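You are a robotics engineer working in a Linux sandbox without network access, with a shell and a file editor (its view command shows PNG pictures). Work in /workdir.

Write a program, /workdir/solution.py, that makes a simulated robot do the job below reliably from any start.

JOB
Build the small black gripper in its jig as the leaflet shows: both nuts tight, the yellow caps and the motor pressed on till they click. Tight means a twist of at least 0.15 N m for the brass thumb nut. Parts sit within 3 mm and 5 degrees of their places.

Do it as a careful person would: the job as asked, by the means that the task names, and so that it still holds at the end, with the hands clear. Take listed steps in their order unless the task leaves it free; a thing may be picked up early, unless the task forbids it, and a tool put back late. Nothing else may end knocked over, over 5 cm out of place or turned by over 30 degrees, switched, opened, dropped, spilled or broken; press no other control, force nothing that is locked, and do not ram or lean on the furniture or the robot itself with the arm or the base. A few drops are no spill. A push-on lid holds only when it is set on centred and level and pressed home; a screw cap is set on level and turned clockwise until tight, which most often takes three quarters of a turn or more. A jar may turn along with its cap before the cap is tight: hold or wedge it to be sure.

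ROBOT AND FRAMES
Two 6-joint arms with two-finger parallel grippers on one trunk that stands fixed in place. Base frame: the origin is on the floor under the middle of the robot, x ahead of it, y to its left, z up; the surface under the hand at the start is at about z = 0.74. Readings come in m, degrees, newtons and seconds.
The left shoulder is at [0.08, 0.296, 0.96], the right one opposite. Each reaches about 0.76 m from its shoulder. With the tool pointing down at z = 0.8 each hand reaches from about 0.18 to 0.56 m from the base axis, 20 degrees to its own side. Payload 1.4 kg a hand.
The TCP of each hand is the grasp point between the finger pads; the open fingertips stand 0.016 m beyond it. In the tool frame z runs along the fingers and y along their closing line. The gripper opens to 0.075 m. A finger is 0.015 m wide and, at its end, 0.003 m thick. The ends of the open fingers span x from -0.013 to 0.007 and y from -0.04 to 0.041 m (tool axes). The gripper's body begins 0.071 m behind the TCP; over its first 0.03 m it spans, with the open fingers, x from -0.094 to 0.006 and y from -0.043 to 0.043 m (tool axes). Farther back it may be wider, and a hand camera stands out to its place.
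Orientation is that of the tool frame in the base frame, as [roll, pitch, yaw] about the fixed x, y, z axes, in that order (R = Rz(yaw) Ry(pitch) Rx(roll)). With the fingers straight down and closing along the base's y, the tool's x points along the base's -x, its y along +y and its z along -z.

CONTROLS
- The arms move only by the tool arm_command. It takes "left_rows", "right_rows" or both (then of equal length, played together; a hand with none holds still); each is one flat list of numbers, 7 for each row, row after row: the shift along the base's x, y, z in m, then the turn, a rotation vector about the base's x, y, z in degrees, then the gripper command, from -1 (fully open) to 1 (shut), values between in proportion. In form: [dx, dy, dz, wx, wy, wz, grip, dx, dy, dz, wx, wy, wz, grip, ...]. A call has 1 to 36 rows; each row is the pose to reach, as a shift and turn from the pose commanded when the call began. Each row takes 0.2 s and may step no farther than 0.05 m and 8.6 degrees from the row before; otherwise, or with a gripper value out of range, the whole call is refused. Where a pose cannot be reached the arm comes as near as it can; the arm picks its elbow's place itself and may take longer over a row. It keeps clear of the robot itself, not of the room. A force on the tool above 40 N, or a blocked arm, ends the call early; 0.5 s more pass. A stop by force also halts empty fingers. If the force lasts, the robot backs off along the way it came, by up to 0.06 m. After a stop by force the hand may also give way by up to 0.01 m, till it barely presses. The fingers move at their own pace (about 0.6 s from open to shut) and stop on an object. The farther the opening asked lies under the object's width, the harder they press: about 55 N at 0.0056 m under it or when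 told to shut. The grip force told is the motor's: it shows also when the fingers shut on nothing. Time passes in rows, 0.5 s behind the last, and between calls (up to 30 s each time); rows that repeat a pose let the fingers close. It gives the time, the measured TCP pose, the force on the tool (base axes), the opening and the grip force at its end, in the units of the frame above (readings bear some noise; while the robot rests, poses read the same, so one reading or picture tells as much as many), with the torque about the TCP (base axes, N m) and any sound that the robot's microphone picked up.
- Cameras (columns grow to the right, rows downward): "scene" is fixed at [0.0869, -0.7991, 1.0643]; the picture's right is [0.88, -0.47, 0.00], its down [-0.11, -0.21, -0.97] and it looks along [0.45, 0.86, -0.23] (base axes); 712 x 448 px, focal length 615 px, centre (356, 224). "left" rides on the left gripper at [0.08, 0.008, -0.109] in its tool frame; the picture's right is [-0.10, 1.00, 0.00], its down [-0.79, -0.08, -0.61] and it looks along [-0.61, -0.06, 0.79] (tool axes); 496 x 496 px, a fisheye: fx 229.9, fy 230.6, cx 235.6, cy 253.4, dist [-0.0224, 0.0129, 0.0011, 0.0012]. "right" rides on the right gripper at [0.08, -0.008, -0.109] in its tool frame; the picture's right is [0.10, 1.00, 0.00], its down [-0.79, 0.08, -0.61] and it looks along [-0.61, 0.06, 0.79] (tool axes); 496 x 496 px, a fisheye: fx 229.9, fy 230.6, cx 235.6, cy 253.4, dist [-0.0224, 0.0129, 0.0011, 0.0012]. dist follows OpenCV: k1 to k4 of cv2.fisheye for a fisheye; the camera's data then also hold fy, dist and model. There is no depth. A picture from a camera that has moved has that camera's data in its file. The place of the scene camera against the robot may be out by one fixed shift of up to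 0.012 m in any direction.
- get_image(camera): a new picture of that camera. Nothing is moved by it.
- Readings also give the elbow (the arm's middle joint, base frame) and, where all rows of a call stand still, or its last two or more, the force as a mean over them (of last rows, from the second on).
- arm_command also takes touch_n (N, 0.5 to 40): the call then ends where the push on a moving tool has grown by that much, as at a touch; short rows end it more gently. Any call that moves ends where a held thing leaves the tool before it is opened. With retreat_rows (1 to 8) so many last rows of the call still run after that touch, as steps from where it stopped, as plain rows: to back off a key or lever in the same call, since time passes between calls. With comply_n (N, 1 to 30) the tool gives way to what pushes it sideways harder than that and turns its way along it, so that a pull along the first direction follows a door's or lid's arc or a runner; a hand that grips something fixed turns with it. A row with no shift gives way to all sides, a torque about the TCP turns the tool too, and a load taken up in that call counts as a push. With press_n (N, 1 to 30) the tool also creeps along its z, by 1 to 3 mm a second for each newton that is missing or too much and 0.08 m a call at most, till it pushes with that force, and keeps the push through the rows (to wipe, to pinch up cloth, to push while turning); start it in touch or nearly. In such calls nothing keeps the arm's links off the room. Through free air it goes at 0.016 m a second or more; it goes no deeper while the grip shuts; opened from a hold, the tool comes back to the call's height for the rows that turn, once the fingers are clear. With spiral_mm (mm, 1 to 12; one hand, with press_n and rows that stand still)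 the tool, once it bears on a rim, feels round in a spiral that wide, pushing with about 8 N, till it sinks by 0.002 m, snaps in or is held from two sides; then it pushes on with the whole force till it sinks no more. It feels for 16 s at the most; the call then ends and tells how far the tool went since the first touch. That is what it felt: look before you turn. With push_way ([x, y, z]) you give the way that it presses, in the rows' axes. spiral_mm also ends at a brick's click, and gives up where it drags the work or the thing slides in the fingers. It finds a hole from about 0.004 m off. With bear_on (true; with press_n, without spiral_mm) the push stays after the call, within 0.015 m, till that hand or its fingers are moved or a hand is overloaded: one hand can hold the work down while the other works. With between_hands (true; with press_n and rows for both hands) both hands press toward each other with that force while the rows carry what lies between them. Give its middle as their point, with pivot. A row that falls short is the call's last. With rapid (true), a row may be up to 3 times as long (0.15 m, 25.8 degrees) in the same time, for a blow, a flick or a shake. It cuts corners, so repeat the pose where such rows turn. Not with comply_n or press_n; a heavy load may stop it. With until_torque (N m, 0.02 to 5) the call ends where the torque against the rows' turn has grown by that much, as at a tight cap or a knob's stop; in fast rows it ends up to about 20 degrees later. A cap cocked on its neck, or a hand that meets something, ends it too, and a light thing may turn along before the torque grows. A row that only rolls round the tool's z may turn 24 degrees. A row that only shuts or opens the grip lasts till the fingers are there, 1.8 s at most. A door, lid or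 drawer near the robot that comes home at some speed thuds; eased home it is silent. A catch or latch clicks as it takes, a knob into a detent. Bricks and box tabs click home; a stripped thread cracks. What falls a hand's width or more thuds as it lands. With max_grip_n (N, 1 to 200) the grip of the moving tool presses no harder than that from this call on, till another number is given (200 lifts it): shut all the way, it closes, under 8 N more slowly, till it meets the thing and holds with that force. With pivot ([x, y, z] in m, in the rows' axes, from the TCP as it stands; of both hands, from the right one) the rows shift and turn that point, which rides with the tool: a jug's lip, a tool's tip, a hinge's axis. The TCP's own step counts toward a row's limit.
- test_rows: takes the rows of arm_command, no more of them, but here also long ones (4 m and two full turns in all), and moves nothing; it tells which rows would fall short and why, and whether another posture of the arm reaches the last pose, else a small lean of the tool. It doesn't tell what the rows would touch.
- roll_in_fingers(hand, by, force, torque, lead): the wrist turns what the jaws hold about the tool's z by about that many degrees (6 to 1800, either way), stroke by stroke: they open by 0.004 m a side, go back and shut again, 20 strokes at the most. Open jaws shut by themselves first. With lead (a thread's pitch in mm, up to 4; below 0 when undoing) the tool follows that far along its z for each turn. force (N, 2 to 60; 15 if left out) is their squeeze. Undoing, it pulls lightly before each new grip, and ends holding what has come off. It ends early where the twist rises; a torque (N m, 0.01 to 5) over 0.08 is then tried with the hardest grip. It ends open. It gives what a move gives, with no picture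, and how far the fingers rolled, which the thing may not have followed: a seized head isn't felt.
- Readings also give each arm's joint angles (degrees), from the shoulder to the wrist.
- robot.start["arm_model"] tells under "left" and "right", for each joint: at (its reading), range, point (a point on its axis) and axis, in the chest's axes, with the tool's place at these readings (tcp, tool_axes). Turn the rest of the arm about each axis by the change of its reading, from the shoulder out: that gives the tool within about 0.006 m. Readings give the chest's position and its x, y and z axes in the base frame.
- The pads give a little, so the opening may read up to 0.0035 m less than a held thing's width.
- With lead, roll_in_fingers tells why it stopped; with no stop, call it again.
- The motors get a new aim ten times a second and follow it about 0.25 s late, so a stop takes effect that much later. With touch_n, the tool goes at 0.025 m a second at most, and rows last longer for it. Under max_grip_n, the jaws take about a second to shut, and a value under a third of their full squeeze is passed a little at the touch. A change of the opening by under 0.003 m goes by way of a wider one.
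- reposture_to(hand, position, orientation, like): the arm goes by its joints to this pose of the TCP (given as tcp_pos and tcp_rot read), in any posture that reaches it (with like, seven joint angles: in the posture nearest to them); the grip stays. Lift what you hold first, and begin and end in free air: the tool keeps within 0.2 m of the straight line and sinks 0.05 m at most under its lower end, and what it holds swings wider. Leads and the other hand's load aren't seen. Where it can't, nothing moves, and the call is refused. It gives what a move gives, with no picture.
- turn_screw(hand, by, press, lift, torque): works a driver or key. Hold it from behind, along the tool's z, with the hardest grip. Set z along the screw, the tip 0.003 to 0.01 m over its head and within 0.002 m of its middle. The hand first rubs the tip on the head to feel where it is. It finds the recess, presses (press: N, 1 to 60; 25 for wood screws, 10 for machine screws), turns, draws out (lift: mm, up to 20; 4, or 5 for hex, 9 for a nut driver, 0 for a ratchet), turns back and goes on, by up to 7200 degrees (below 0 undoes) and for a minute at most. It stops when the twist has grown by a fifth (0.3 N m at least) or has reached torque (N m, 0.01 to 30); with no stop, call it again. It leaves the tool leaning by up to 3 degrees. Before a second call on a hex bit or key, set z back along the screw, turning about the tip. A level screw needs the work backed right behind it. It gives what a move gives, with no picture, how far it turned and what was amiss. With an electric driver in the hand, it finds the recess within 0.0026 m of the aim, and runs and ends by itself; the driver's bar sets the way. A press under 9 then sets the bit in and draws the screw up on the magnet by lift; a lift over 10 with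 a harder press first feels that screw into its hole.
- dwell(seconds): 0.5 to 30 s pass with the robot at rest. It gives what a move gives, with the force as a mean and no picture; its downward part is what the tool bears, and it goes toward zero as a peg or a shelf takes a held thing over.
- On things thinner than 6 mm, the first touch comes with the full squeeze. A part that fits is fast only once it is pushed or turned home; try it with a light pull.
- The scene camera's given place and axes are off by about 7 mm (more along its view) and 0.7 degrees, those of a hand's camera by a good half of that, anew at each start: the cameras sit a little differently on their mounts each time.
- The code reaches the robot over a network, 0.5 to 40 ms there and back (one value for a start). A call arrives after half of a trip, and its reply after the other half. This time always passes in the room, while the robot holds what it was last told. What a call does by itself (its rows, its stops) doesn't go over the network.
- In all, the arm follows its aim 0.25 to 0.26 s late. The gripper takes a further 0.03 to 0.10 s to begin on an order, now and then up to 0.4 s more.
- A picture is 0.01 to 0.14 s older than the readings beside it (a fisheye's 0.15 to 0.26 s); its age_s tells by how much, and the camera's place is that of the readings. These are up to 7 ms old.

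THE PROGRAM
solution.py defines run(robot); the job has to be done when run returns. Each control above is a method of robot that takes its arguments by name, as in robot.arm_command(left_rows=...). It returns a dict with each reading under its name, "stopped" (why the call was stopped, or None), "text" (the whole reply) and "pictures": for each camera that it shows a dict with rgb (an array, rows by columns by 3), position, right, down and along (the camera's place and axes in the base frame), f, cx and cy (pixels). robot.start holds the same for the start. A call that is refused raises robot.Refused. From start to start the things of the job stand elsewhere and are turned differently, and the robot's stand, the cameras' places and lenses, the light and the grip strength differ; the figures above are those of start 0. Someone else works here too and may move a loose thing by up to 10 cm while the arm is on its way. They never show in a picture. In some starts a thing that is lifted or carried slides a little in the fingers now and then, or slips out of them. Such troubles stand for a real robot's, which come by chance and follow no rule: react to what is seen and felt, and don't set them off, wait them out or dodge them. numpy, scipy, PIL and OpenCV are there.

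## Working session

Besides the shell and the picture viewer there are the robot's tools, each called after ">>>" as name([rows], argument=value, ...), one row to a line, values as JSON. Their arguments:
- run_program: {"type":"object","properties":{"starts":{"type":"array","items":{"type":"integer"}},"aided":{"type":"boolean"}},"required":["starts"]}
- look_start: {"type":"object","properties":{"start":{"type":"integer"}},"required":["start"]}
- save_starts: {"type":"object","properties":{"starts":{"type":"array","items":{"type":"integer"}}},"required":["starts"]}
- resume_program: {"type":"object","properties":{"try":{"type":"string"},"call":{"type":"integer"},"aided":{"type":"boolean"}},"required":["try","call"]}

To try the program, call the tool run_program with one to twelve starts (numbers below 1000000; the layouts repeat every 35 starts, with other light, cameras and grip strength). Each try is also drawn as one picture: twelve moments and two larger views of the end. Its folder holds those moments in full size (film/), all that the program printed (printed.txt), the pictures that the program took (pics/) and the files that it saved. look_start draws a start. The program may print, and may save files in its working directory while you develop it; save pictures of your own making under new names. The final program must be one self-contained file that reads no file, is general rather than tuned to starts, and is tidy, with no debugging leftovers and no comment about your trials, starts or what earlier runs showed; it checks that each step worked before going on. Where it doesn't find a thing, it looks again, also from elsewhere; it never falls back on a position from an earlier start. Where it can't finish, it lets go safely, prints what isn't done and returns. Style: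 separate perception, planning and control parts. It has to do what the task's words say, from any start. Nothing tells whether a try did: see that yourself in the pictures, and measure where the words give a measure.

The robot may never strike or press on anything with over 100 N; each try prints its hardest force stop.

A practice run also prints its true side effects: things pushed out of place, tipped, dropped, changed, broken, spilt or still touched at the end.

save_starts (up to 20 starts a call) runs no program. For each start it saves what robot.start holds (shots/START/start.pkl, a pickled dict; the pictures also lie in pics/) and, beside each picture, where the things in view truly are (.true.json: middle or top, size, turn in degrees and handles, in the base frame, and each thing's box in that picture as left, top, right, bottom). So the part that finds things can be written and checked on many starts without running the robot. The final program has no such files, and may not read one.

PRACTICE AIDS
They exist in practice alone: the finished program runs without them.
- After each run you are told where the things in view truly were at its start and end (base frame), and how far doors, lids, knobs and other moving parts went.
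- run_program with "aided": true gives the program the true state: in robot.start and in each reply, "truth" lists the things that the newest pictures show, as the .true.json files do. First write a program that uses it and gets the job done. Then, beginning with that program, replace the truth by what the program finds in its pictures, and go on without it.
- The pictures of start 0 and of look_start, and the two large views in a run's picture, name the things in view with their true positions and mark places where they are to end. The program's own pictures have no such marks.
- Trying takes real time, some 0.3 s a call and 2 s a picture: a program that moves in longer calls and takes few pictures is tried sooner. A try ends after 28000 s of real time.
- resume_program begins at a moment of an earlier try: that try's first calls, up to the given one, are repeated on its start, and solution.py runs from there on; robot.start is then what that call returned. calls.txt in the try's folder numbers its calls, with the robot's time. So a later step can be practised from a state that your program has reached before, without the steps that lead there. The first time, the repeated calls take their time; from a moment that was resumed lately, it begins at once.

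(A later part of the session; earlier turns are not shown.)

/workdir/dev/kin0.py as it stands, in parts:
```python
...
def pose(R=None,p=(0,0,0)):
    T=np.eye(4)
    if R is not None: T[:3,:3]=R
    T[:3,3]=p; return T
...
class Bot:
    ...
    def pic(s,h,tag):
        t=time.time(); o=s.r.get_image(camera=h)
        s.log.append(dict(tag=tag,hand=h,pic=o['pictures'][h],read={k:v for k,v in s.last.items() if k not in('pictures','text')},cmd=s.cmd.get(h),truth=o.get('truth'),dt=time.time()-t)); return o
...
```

```bash
cd /workdir; cat runs/003_start9/printed.txt | head; cat > dev/util0.py <<'EOF'
import sys;sys.path.insert(0,'/workdir/dev')
from kin0 import *
import cv2
np.set_printoptions(precision=4,suppress=True,linewidth=200)
def camT(p): 
    R=np.stack([p['right'],p['down'],p['along']],1);u,_,v=np.linalg.svd(R)
    return pose(u@v,p['position'])
K=(229.9,230.6,235.6,253.4);D=(-0.0224,0.0129,0.0011,0.0012)
def projc(X):
    r=np.hypot(X[...,0],X[...,1])+1e-12;t=np.arctan2(r,X[...,2]);t2=t*t
    d=t*(1+t2*(D[0]+t2*(D[1]+t2*(D[2]+t2*D[3]))))/r
    return np.stack([K[2]+K[0]*d*X[...,0],K[3]+K[1]*d*X[...,1]],-1)
def proj(T,P): return projc((np.asarray(P)-T[:3,3])@T[:3,:3])
def montage(ims,n,f='/tmp/a.png'):
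    ims=list(ims)
    while len(ims)%n: ims.append(ims[0]*0)
    cv2.imwrite(f,np.vstack([np.hstack(ims[i:i+n]) for i in range(0,len(ims),n)]))
EOF
python3 - <<'EOF'
import sys;sys.path.insert(0,'/workdir/dev')
from util0 import *
L=pickle.load(open('/workdir/runs/003_start9/log.pkl','rb'))['log']
print([(i,l['hand'][0],l['tag']) for i,l in enumerate(L)])
print(set(t['name'] for l in L for t in l['truth']),set(len(l['truth']) for l in L))
ims=[]
for i in [0,2,4,5,7,8,10]+[i for i,l in enumerate(L) if l['tag']=='jig'][20:25]:
    ims.append(cv2.putText(cv2.rotate(L[i]['pic']['rgb'][...,::-1],cv2.ROTATE_180),str(i),(5,25),0,1,(0,255,255),2))
montage(ims,4)
EOF
```

```text
397.0409412384033 167 0.8096553180032148 260.6480333805084 1900 191
[(0, 'l', 'grip'), (1, 'l', 'grip'), (2, 'l', 'grip'), (3, 'l', 'grip'), (4, 'l', 'grip'), (5, 'l', '0 gripper body'), (6, 'l', '0 gripper body'), (7, 'l', '0 gripper body'), (8, 'l', '0 gripper body'), (9, 'l', '0 gripper body'), (10, 'l', '0 gripper body'), (11, 'l', '1 brass gear link'), (12, 'l', '1 brass gear link'), (13, 'l', '1 brass gear link'), (14, 'l', '1 brass gear link'), (15, 'l', '1 brass gear link'), (16, 'l', '1 brass gear link'), (17, 'l', '2 idler link'), (18, 'l', '2 idler link'), (19, 'l', '2 idler link'), (20, 'l', '2 idler link'), (21, 'l', '2 idler link'), (22, 'l', '3 left gripper finger'), (23, 'l', '3 left gripper finger'), (24, 'l', '3 left gripper finger'), (25, 'l', '3 left gripper finger'), (26, 'l', '3 left gripper finger'), (27, 'l', '3 left gripper finger'), (28, 'l', '4 finger pad'), (29, 'l', '4 finger pad'), (30, 'l', '4 finger pad'), (31, 'l', '4 finger pad'), (32, 'l', '4 finger pad'), (33, 'l', '4 finger pad'), (34, 'l', '13 pin cap'), (35, 'l', '13 pin cap'), (36, 'l', '13 pin cap'), (37, 'l', '13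 pin cap'), (38, 'l', '13 pin cap'), (39, 'l', '13 pin cap'), (40, 'l', '16 motor'), (41, 'l', '16 motor'), (42, 'l', '16 motor'), (43, 'l', '16 motor'), (44, 'l', '16 motor'), (45, 'l', '16 motor'), (46, 'l', 'jig'), (47, 'l', 'jig'), (48, 'l', 'jig'), (49, 'l', 'jig'), (50, 'l', 'jig'), (51, 'l', 'jig'), (52, 'l', 'jig'), (53, 'l', 'jig'), (54, 'l', 'jig'), (55, 'l', 'jig'), (56, 'l', 'jig'), (57, 'l', 'jig'), (58, 'l', 'jig'), (59, 'l', 'jig'), (60, 'l', 'jig'), (61, 'l', 'jig'), (62, 'l', 'jig'), (63, 'l', 'jig'), (64, 'l', 'jig'), (65, 'l', 'jig'), (66, 'r', 'grip'), (67, 'r', 'grip'), (68, 'r', 'grip'), (69, 'r', 'grip'), (70, 'r', 'grip'), (71, 'r', '5 steel gear link'), (72, 'r', '5 steel gear link'), (73, 'r', '5 steel gear link'), (74, 'r', '5 steel gear link'), (75, 'r', '5 steel gear link'), (76, 'r', '5 steel gear link'), (77, 'r', '6 idler link'), (78, 'r', '6 idler link'), (79, 'r', '6 idler link'), (80, 'r', '6 idler link'), (81, 'r', '6 idler link'), (82, 'r', '6 idler link'), (83, 'r', '7 right gripper finger'), (84, 'r', '7 right gripper finger'), (85, 'r', '7 right gripper finger'), (86, 'r', '7 right gripper finger'), (87, 'r', '7 right gripper finger'), (88, 'r', '7 right gripper finger'), (89, 'r', '8 finger pad'), (90, 'r', '8 finger pad'), (91, 'r', '8 finger pad'), (92, 'r', '8 finger pad'), (93, 'r', '8 finger pad'), (94, 'r', '8 finger pad'), (95, 'r', '9 drive pinion'), (96, 'r', '9 drive pinion'), (97, 'r', '9 drive pinion'), (98, 'r', '9 drive pinion'), (99, 'r', '9 drive pinion'), (100, 'r', '9 drive pinion'), (101, 'r', '10 gear sensor'), (102, 'r', '10 gear sensor'), (103, 'r', '10 gear sensor'), (104, 'r', '10 gear sensor'), (105, 'r', '10 gear sensor'), (106, 'r', '10 gear sensor'), (107, 'r', '11 gripper cover'), (108, 'r', '11 gripper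 cover'), (109, 'r', '11 gripper cover'), (110, 'r', '11 gripper cover'), (111, 'r', '11 gripper cover'), (112, 'r', '11 gripper cover'), (113, 'r', '12 pin cap'), (114, 'r', '12 pin cap'), (115, 'r', '12 pin cap'), (116, 'r', '12 pin cap'), (117, 'r', '12 pin cap'), (118, 'r', '12 pin cap'), (119, 'r', '14 brass thumb nut'), (120, 'r', '14 brass thumb nut'), (121, 'r', '14 brass thumb nut'), (122, 'r', '14 brass thumb nut'), (123, 'r', '14 brass thumb nut'), (124, 'r', '14 brass thumb nut'), (125, 'r', '15 pin cap'), (126, 'r', '15 pin cap'), (127, 'r', '15 pin cap'), (128, 'r', '15 pin cap'), (129, 'r', '15 pin cap'), (130, 'r', '15 pin cap'), (131, 'r', 'jig'), (132, 'r', 'jig'), (133, 'r', 'jig'), (134, 'r', 'jig'), (135, 'r', 'jig'), (136, 'r', 'jig'), (137, 'r', 'jig'), (138, 'r', 'jig'), (139, 'r', 'jig'), (140, 'r', 'jig'), (141, 'r', 'jig'), (142, 'r', 'jig'), (143, 'r', 'jig'), (144, 'r', 'jig'), (145, 'r', 'jig'), (146, 'r', 'jig'), (147, 'r', 'jig'), (148, 'r', 'jig'), (149, 'r', 'jig'), (150, 'r', 'jig'), (151, 'r', 'jig'), (152, 'r', 'jig'), (153, 'r', 'jig'), (154, 'r', 'jig'), (155, 'r', 'jig'), (156, 'r', 'jig'), (157, 'r', 'jig'), (158, 'r', 'jig'), (159, 'r', 'jig'), (160, 'r', 'jig'), (161, 'r', 'jig'), (162, 'r', 'jig'), (163, 'r', 'jig'), (164, 'r', 'jig'), (165, 'r', 'jig'), (166, 'r', 'jig')]
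{'right gripper finger', 'drive pinion', 'brass gear link', 'pin cap', 'brass thumb nut', 'idler link', 'gripper body', 'left gripper finger', 'gear sensor', 'gripper cover', 'steel gear link', 'finger pad'} {16}
```

View /tmp/a.png

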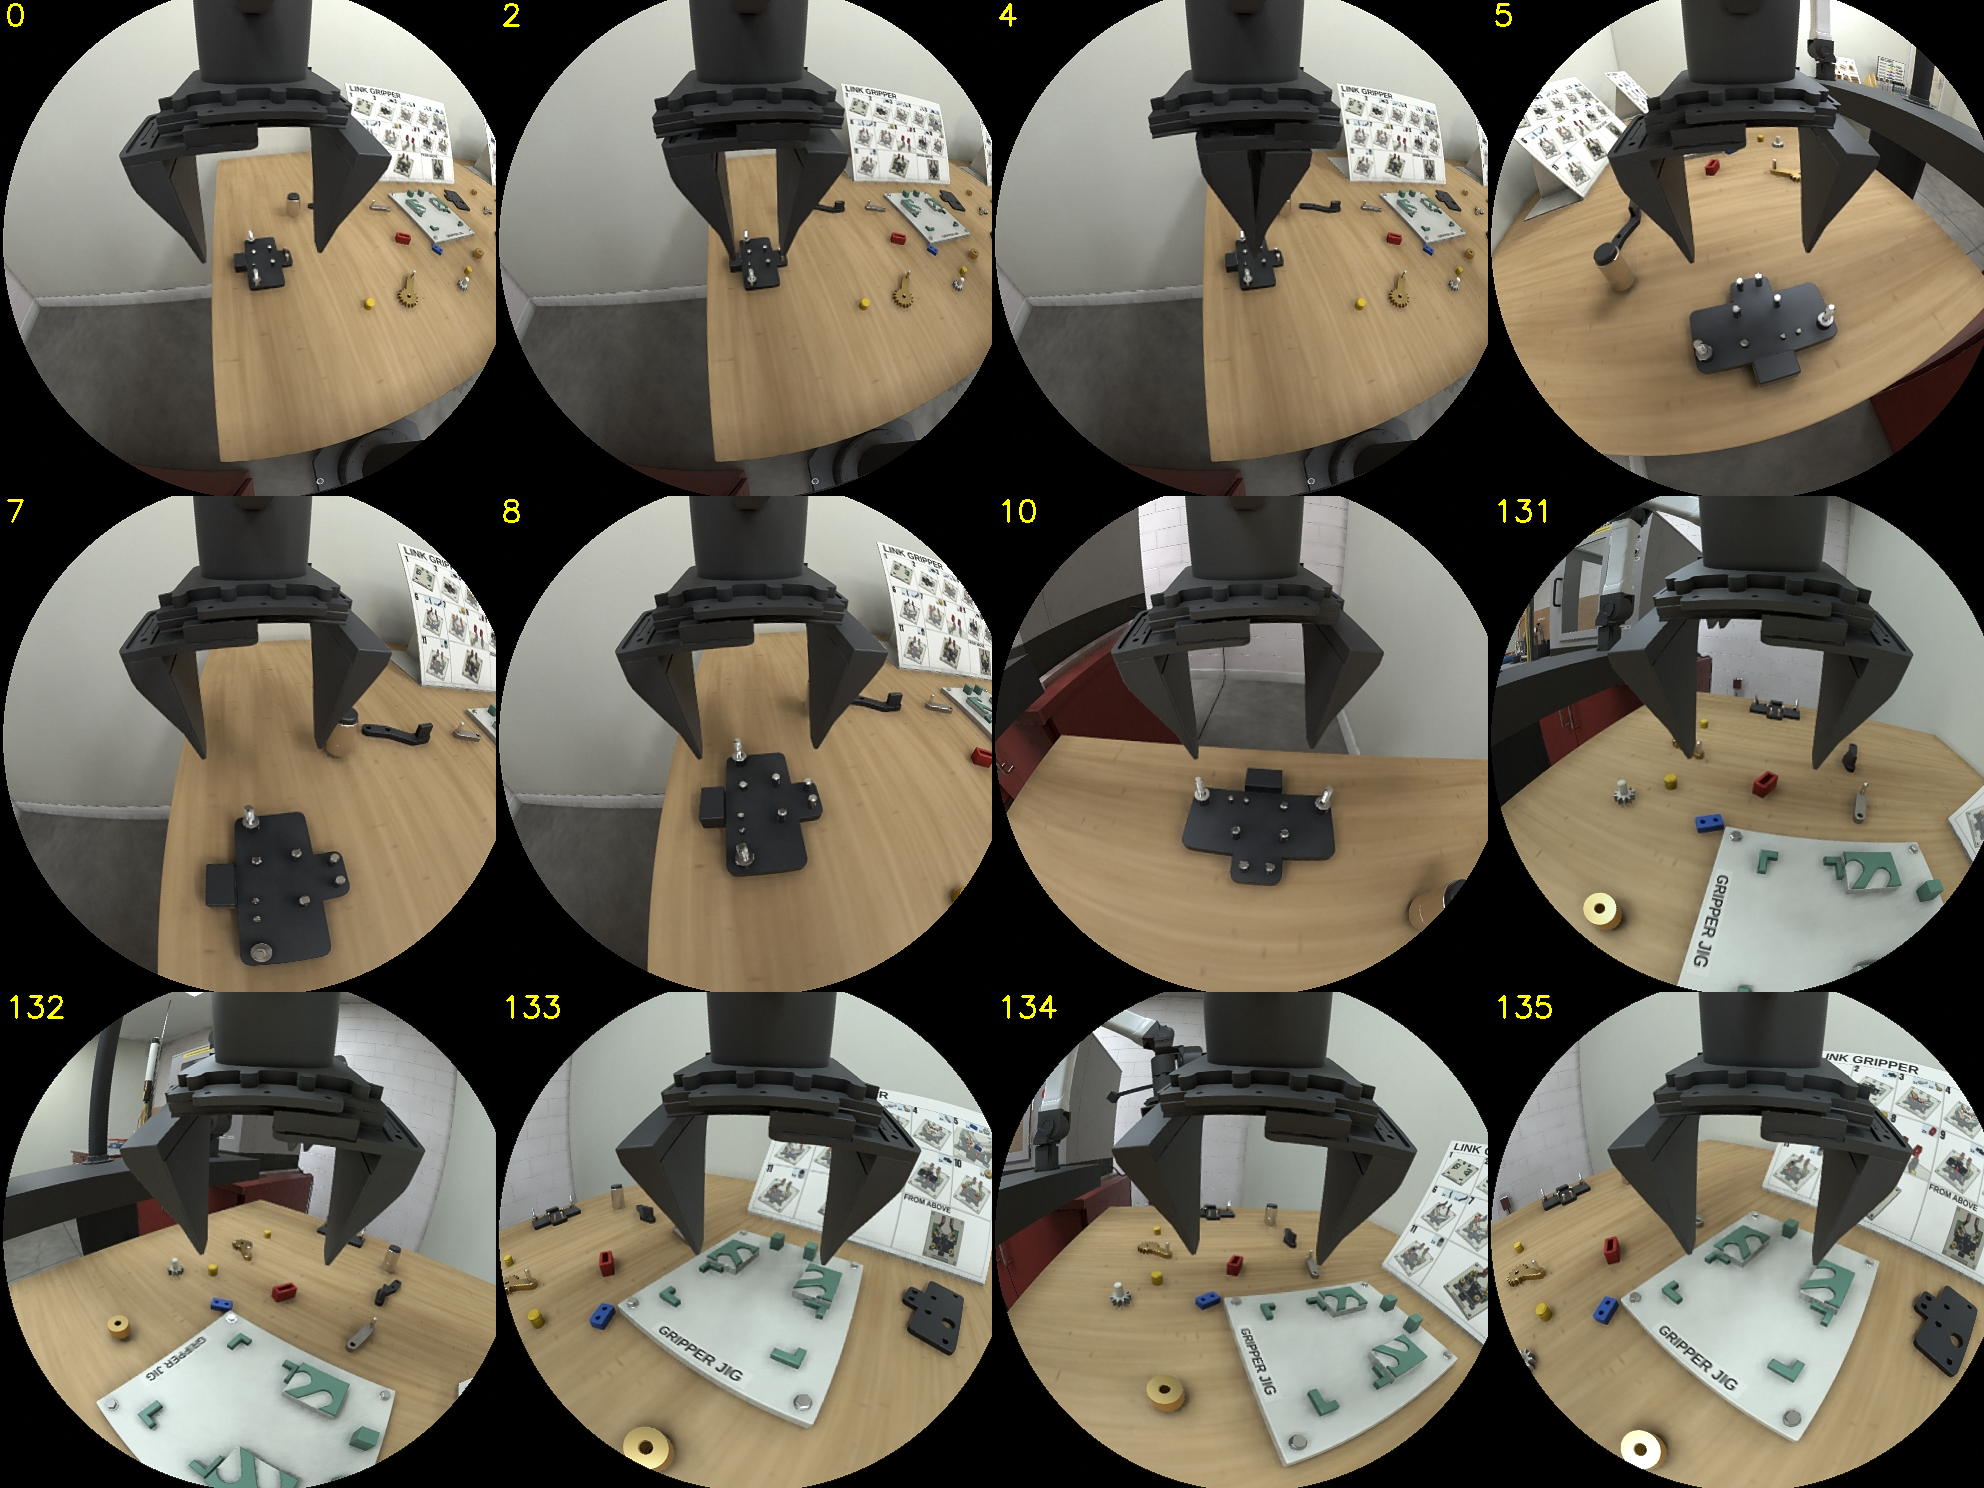

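```bash
cd /workdir; cat >> dev/util0.py <<'EOF'
def zoom(pic,T,c,size,n=320):
    d=np.asarray(c)-T[:3,3];z=d/np.linalg.norm(d);x=np.cross(z,[0,0,1.]);x/=np.linalg.norm(x);y=np.cross(z,x)
    u,v=np.meshgrid(np.linspace(-size/2,size/2,n),np.linspace(-size/2,size/2,n))
    m=proj(T,np.asarray(c)+u[...,None]*x+v[...,None]*y).astype('f4')
    return cv2.remap(pic['rgb'][...,::-1].copy(),m,None,cv2.INTER_LANCZOS4)
EOF
python3 - <<'EOF'
import sys;sys.path.insert(0,'/workdir/dev')
from util0 import *
L=pickle.load(open('/workdir/runs/003_start9/log.pkl','rb'))['log']
for f,ks in (('/tmp/a.png',(0,1,5,6,7,3)),('/tmp/b.png',(8,9,10,11,14,16))):
  ims=[]
  for k in ks:
    for l in [l for l in L if l['tag'].startswith('%d '%k)]:
        t=l['truth'][k] if k<16 else dict(centre=[0.595,0.235,0.76],size=[0.05]*3)
        ims.append(zoom(l['pic'],camT(l['pic']),t['centre'],max(t['size'])+0.025))
  montage(ims,6,f)
EOF
```

```text
(no output)
```

View /tmp/a.png

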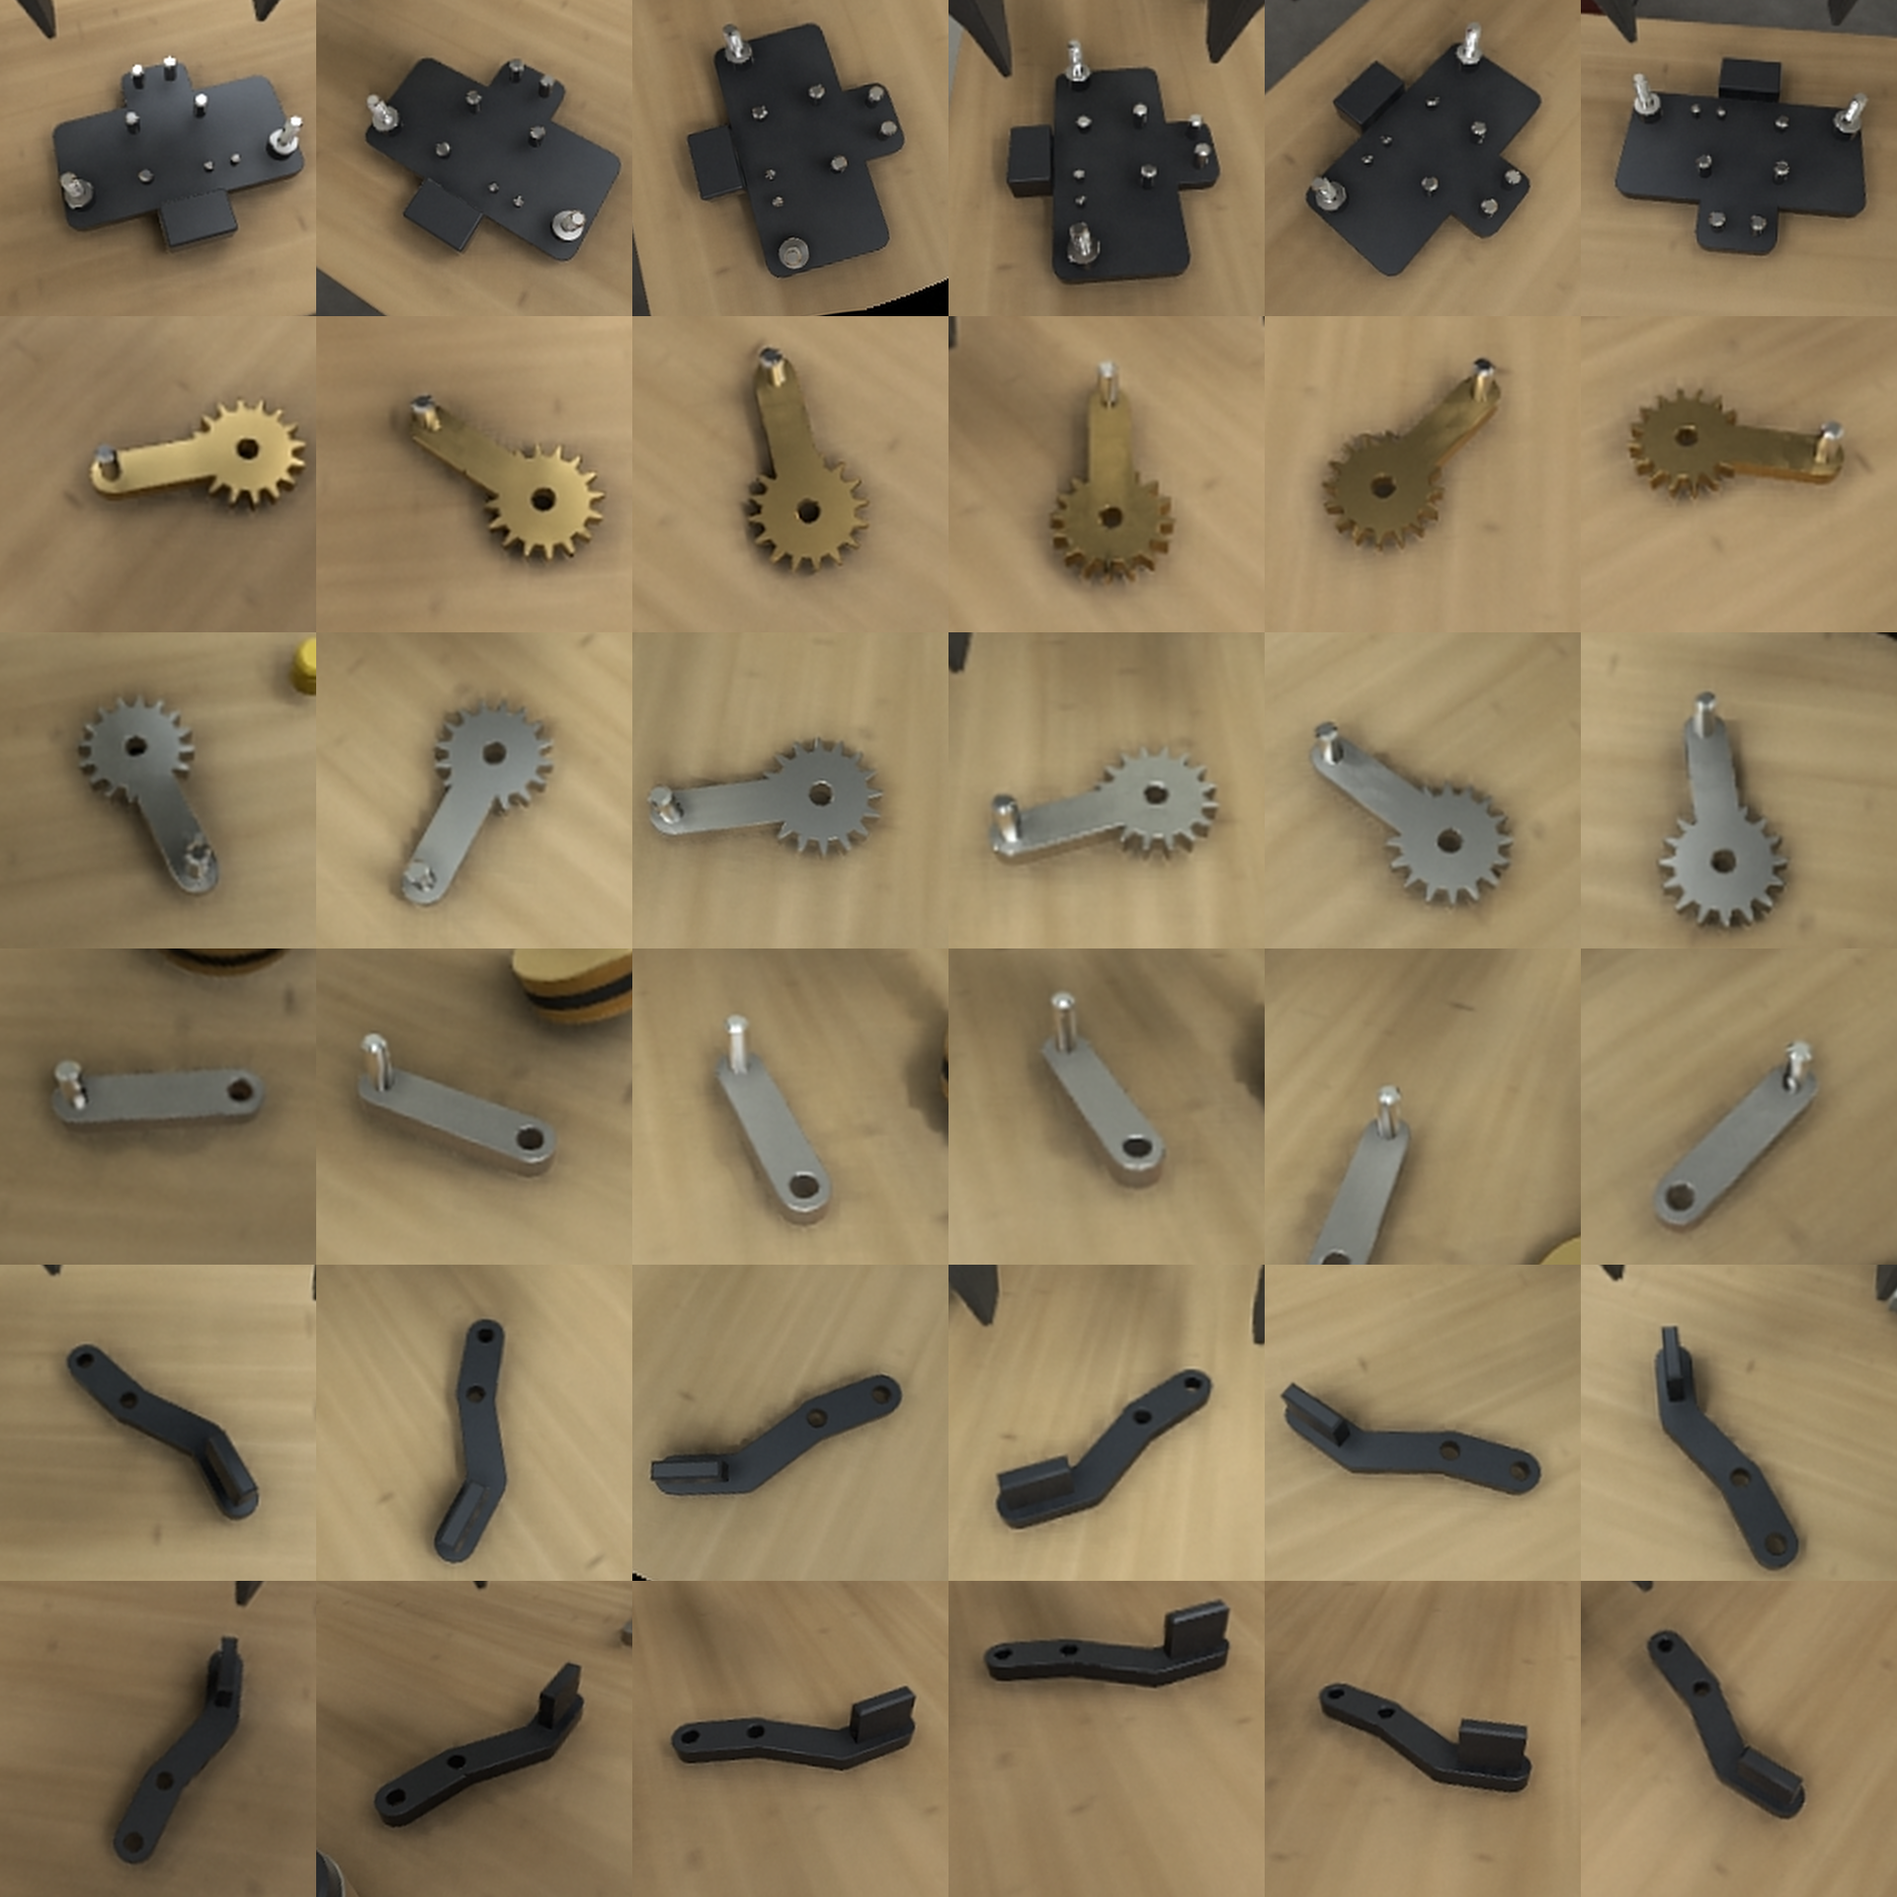

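View /tmp/b.png

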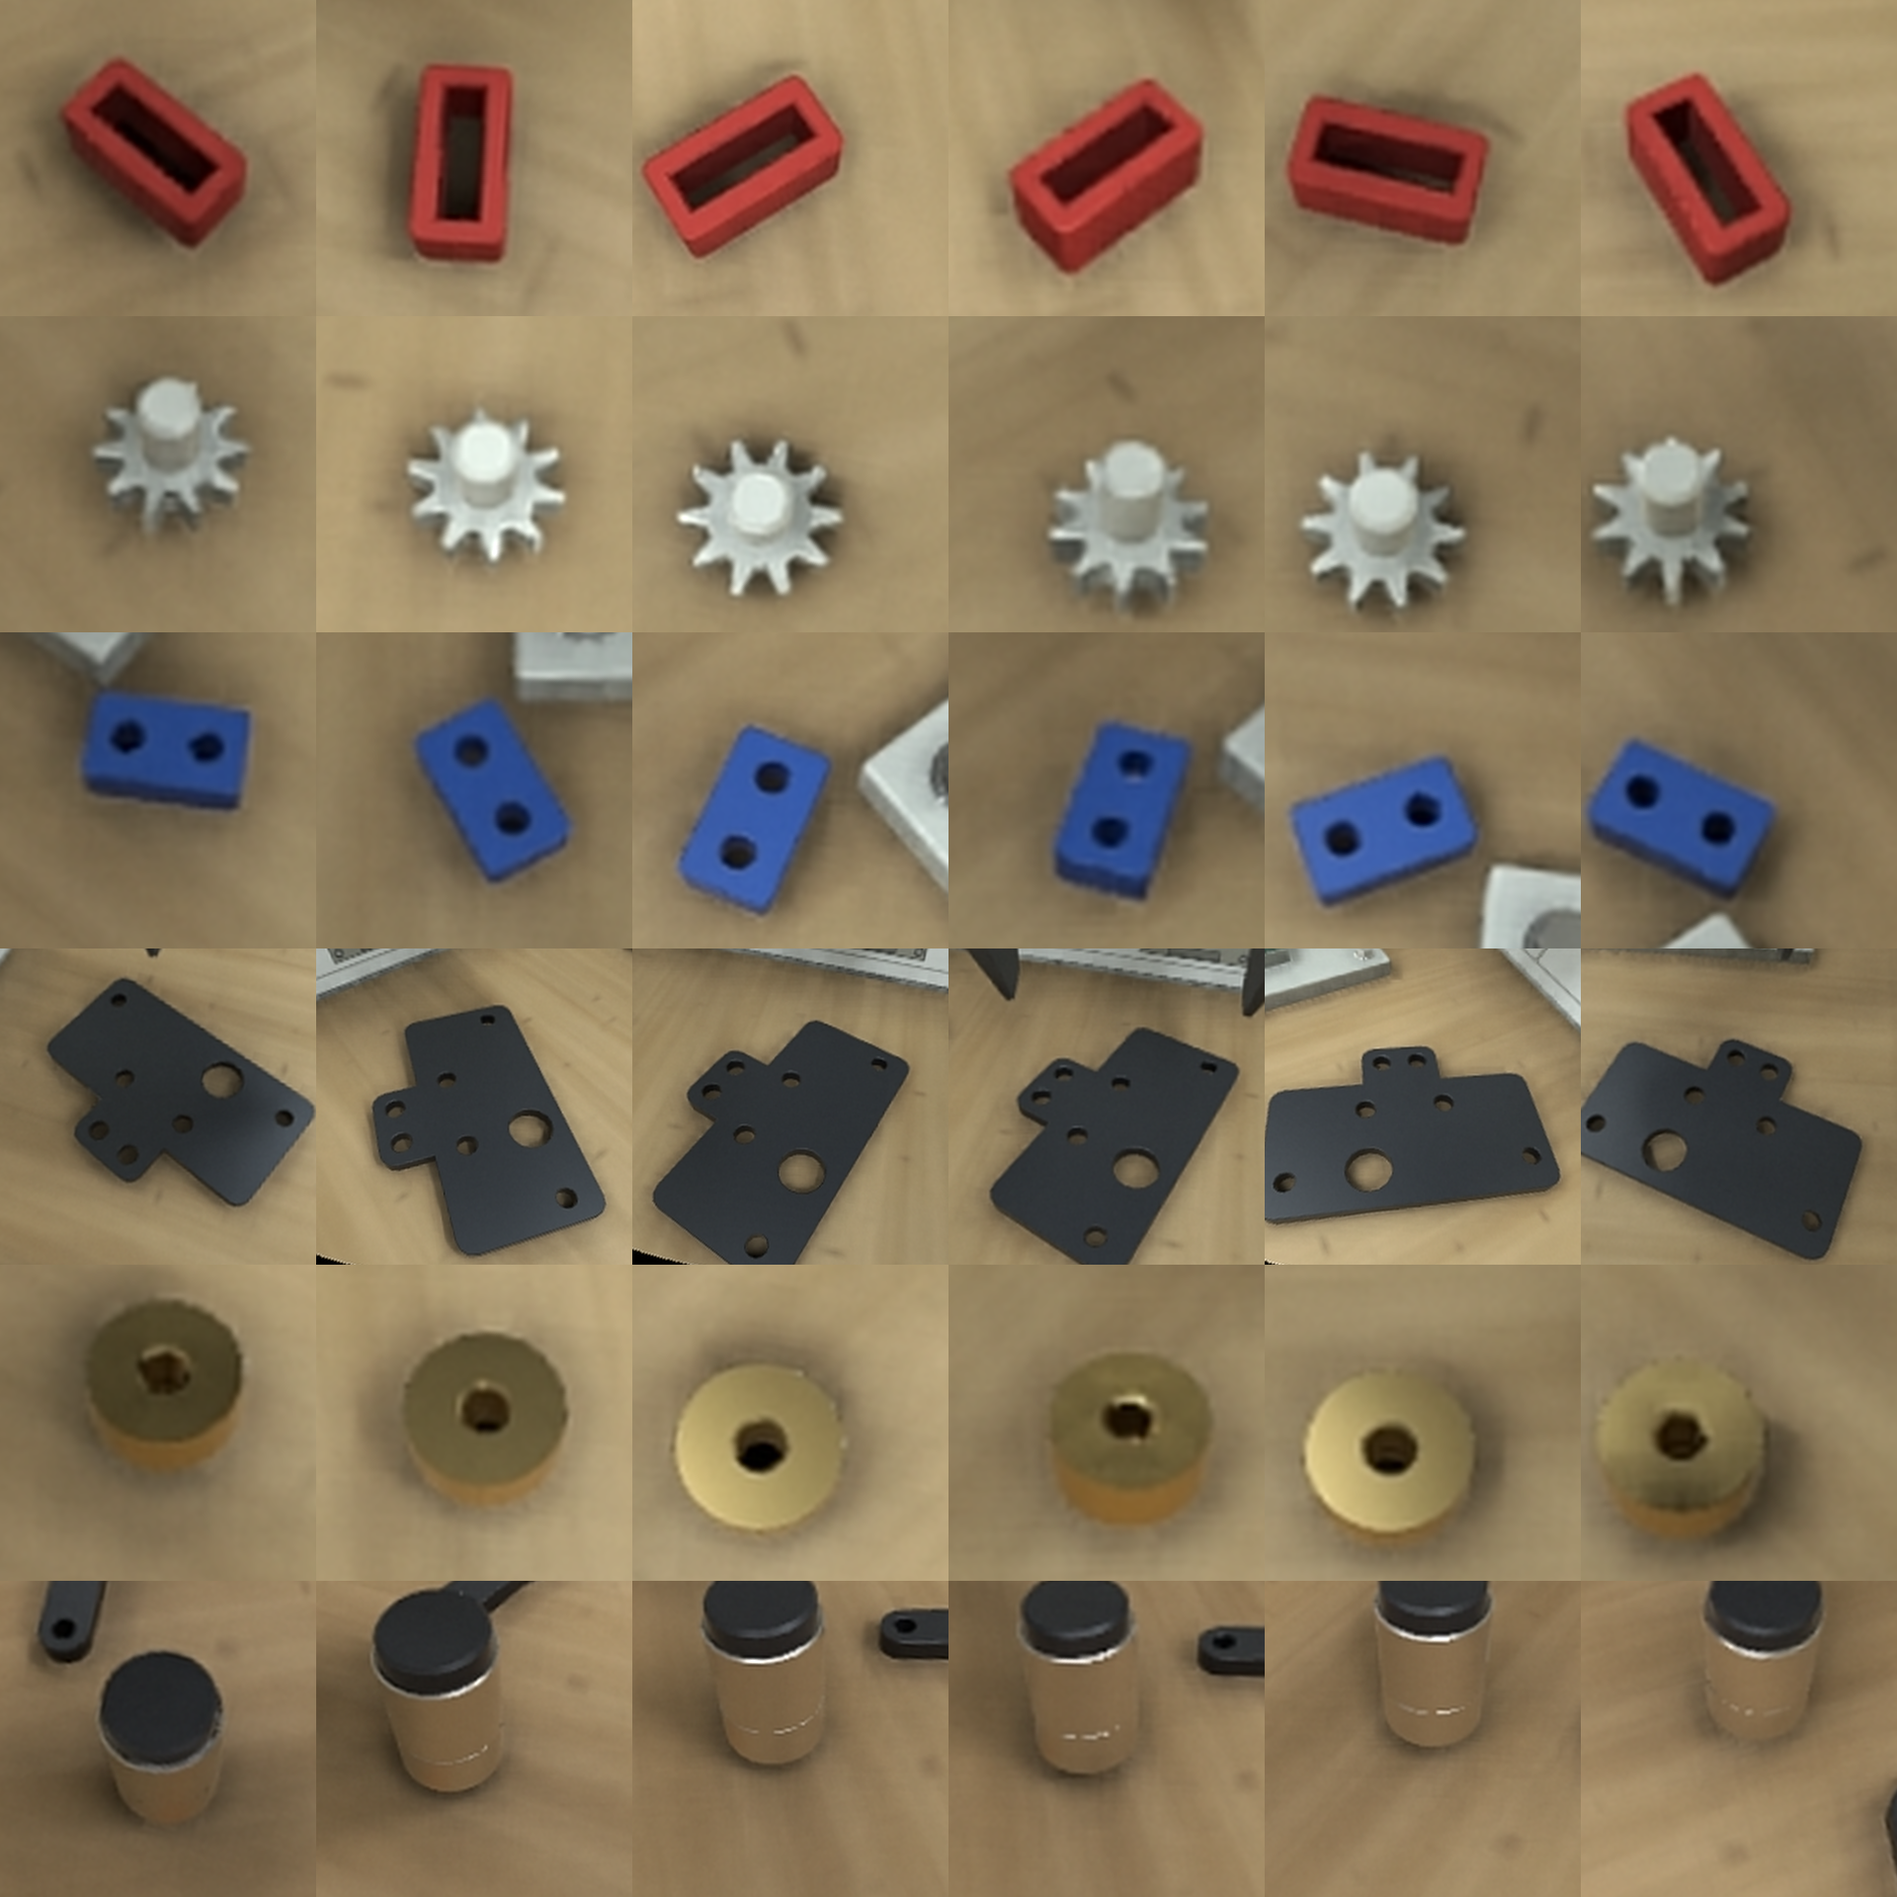

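```bash
cd /workdir; cat >> dev/util0.py <<'EOF'
def topview(pic,T,c,half,res,grid=0.01):
    # picture: up = +x, right = -y
    X,Y=np.meshgrid(np.arange(half[0],-half[0],-res),np.arange(half[1],-half[1],-res),indexing='ij')
    m=proj(T,np.stack([X+c[0],Y+c[1],0*X+c[2]],-1)).astype('f4')
    return cv2.remap(pic['rgb'][...,::-1].copy(),m,None,cv2.INTER_LANCZOS4)
EOF
python3 - <<'EOF'
import sys;sys.path.insert(0,'/workdir/dev')
from util0 import *
L=pickle.load(open('/workdir/runs/003_start9/log.pkl','rb'))['log']
I=[i for i,l in enumerate(L) if l['tag']=='jig']
I.sort(key=lambda i:np.linalg.norm(L[i]['pic']['position'][:2]-[0.56,-0.12]))
print([(i,L[i]['pic']['position']) for i in I[:6]])
montage([topview(L[i]['pic'],camT(L[i]['pic']),[0.535,-0.115,0.75],(0.13,0.11),0.0003) for i in I[:4]],2)
I.sort(key=lambda i:np.linalg.norm(L[i]['pic']['position']-[0.56,-0.16,0.75]))
montage([zoom(L[i]['pic'],camT(L[i]['pic']),[0.57,-0.155,0.755],0.1,500) for i in I[:12]],4,'/tmp/b.png')
EOF
```

```text
[(161, array([ 0.5787, -0.1326,  0.8876])), (156, array([ 0.5668, -0.1701,  0.8969])), (132, array([ 0.5642, -0.1905,  0.9325])), (150, array([ 0.4741, -0.1338,  0.8796])), (159, array([ 0.4922, -0.1863,  0.9269])), (139, array([ 0.4653, -0.0758,  0.9627]))]
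```

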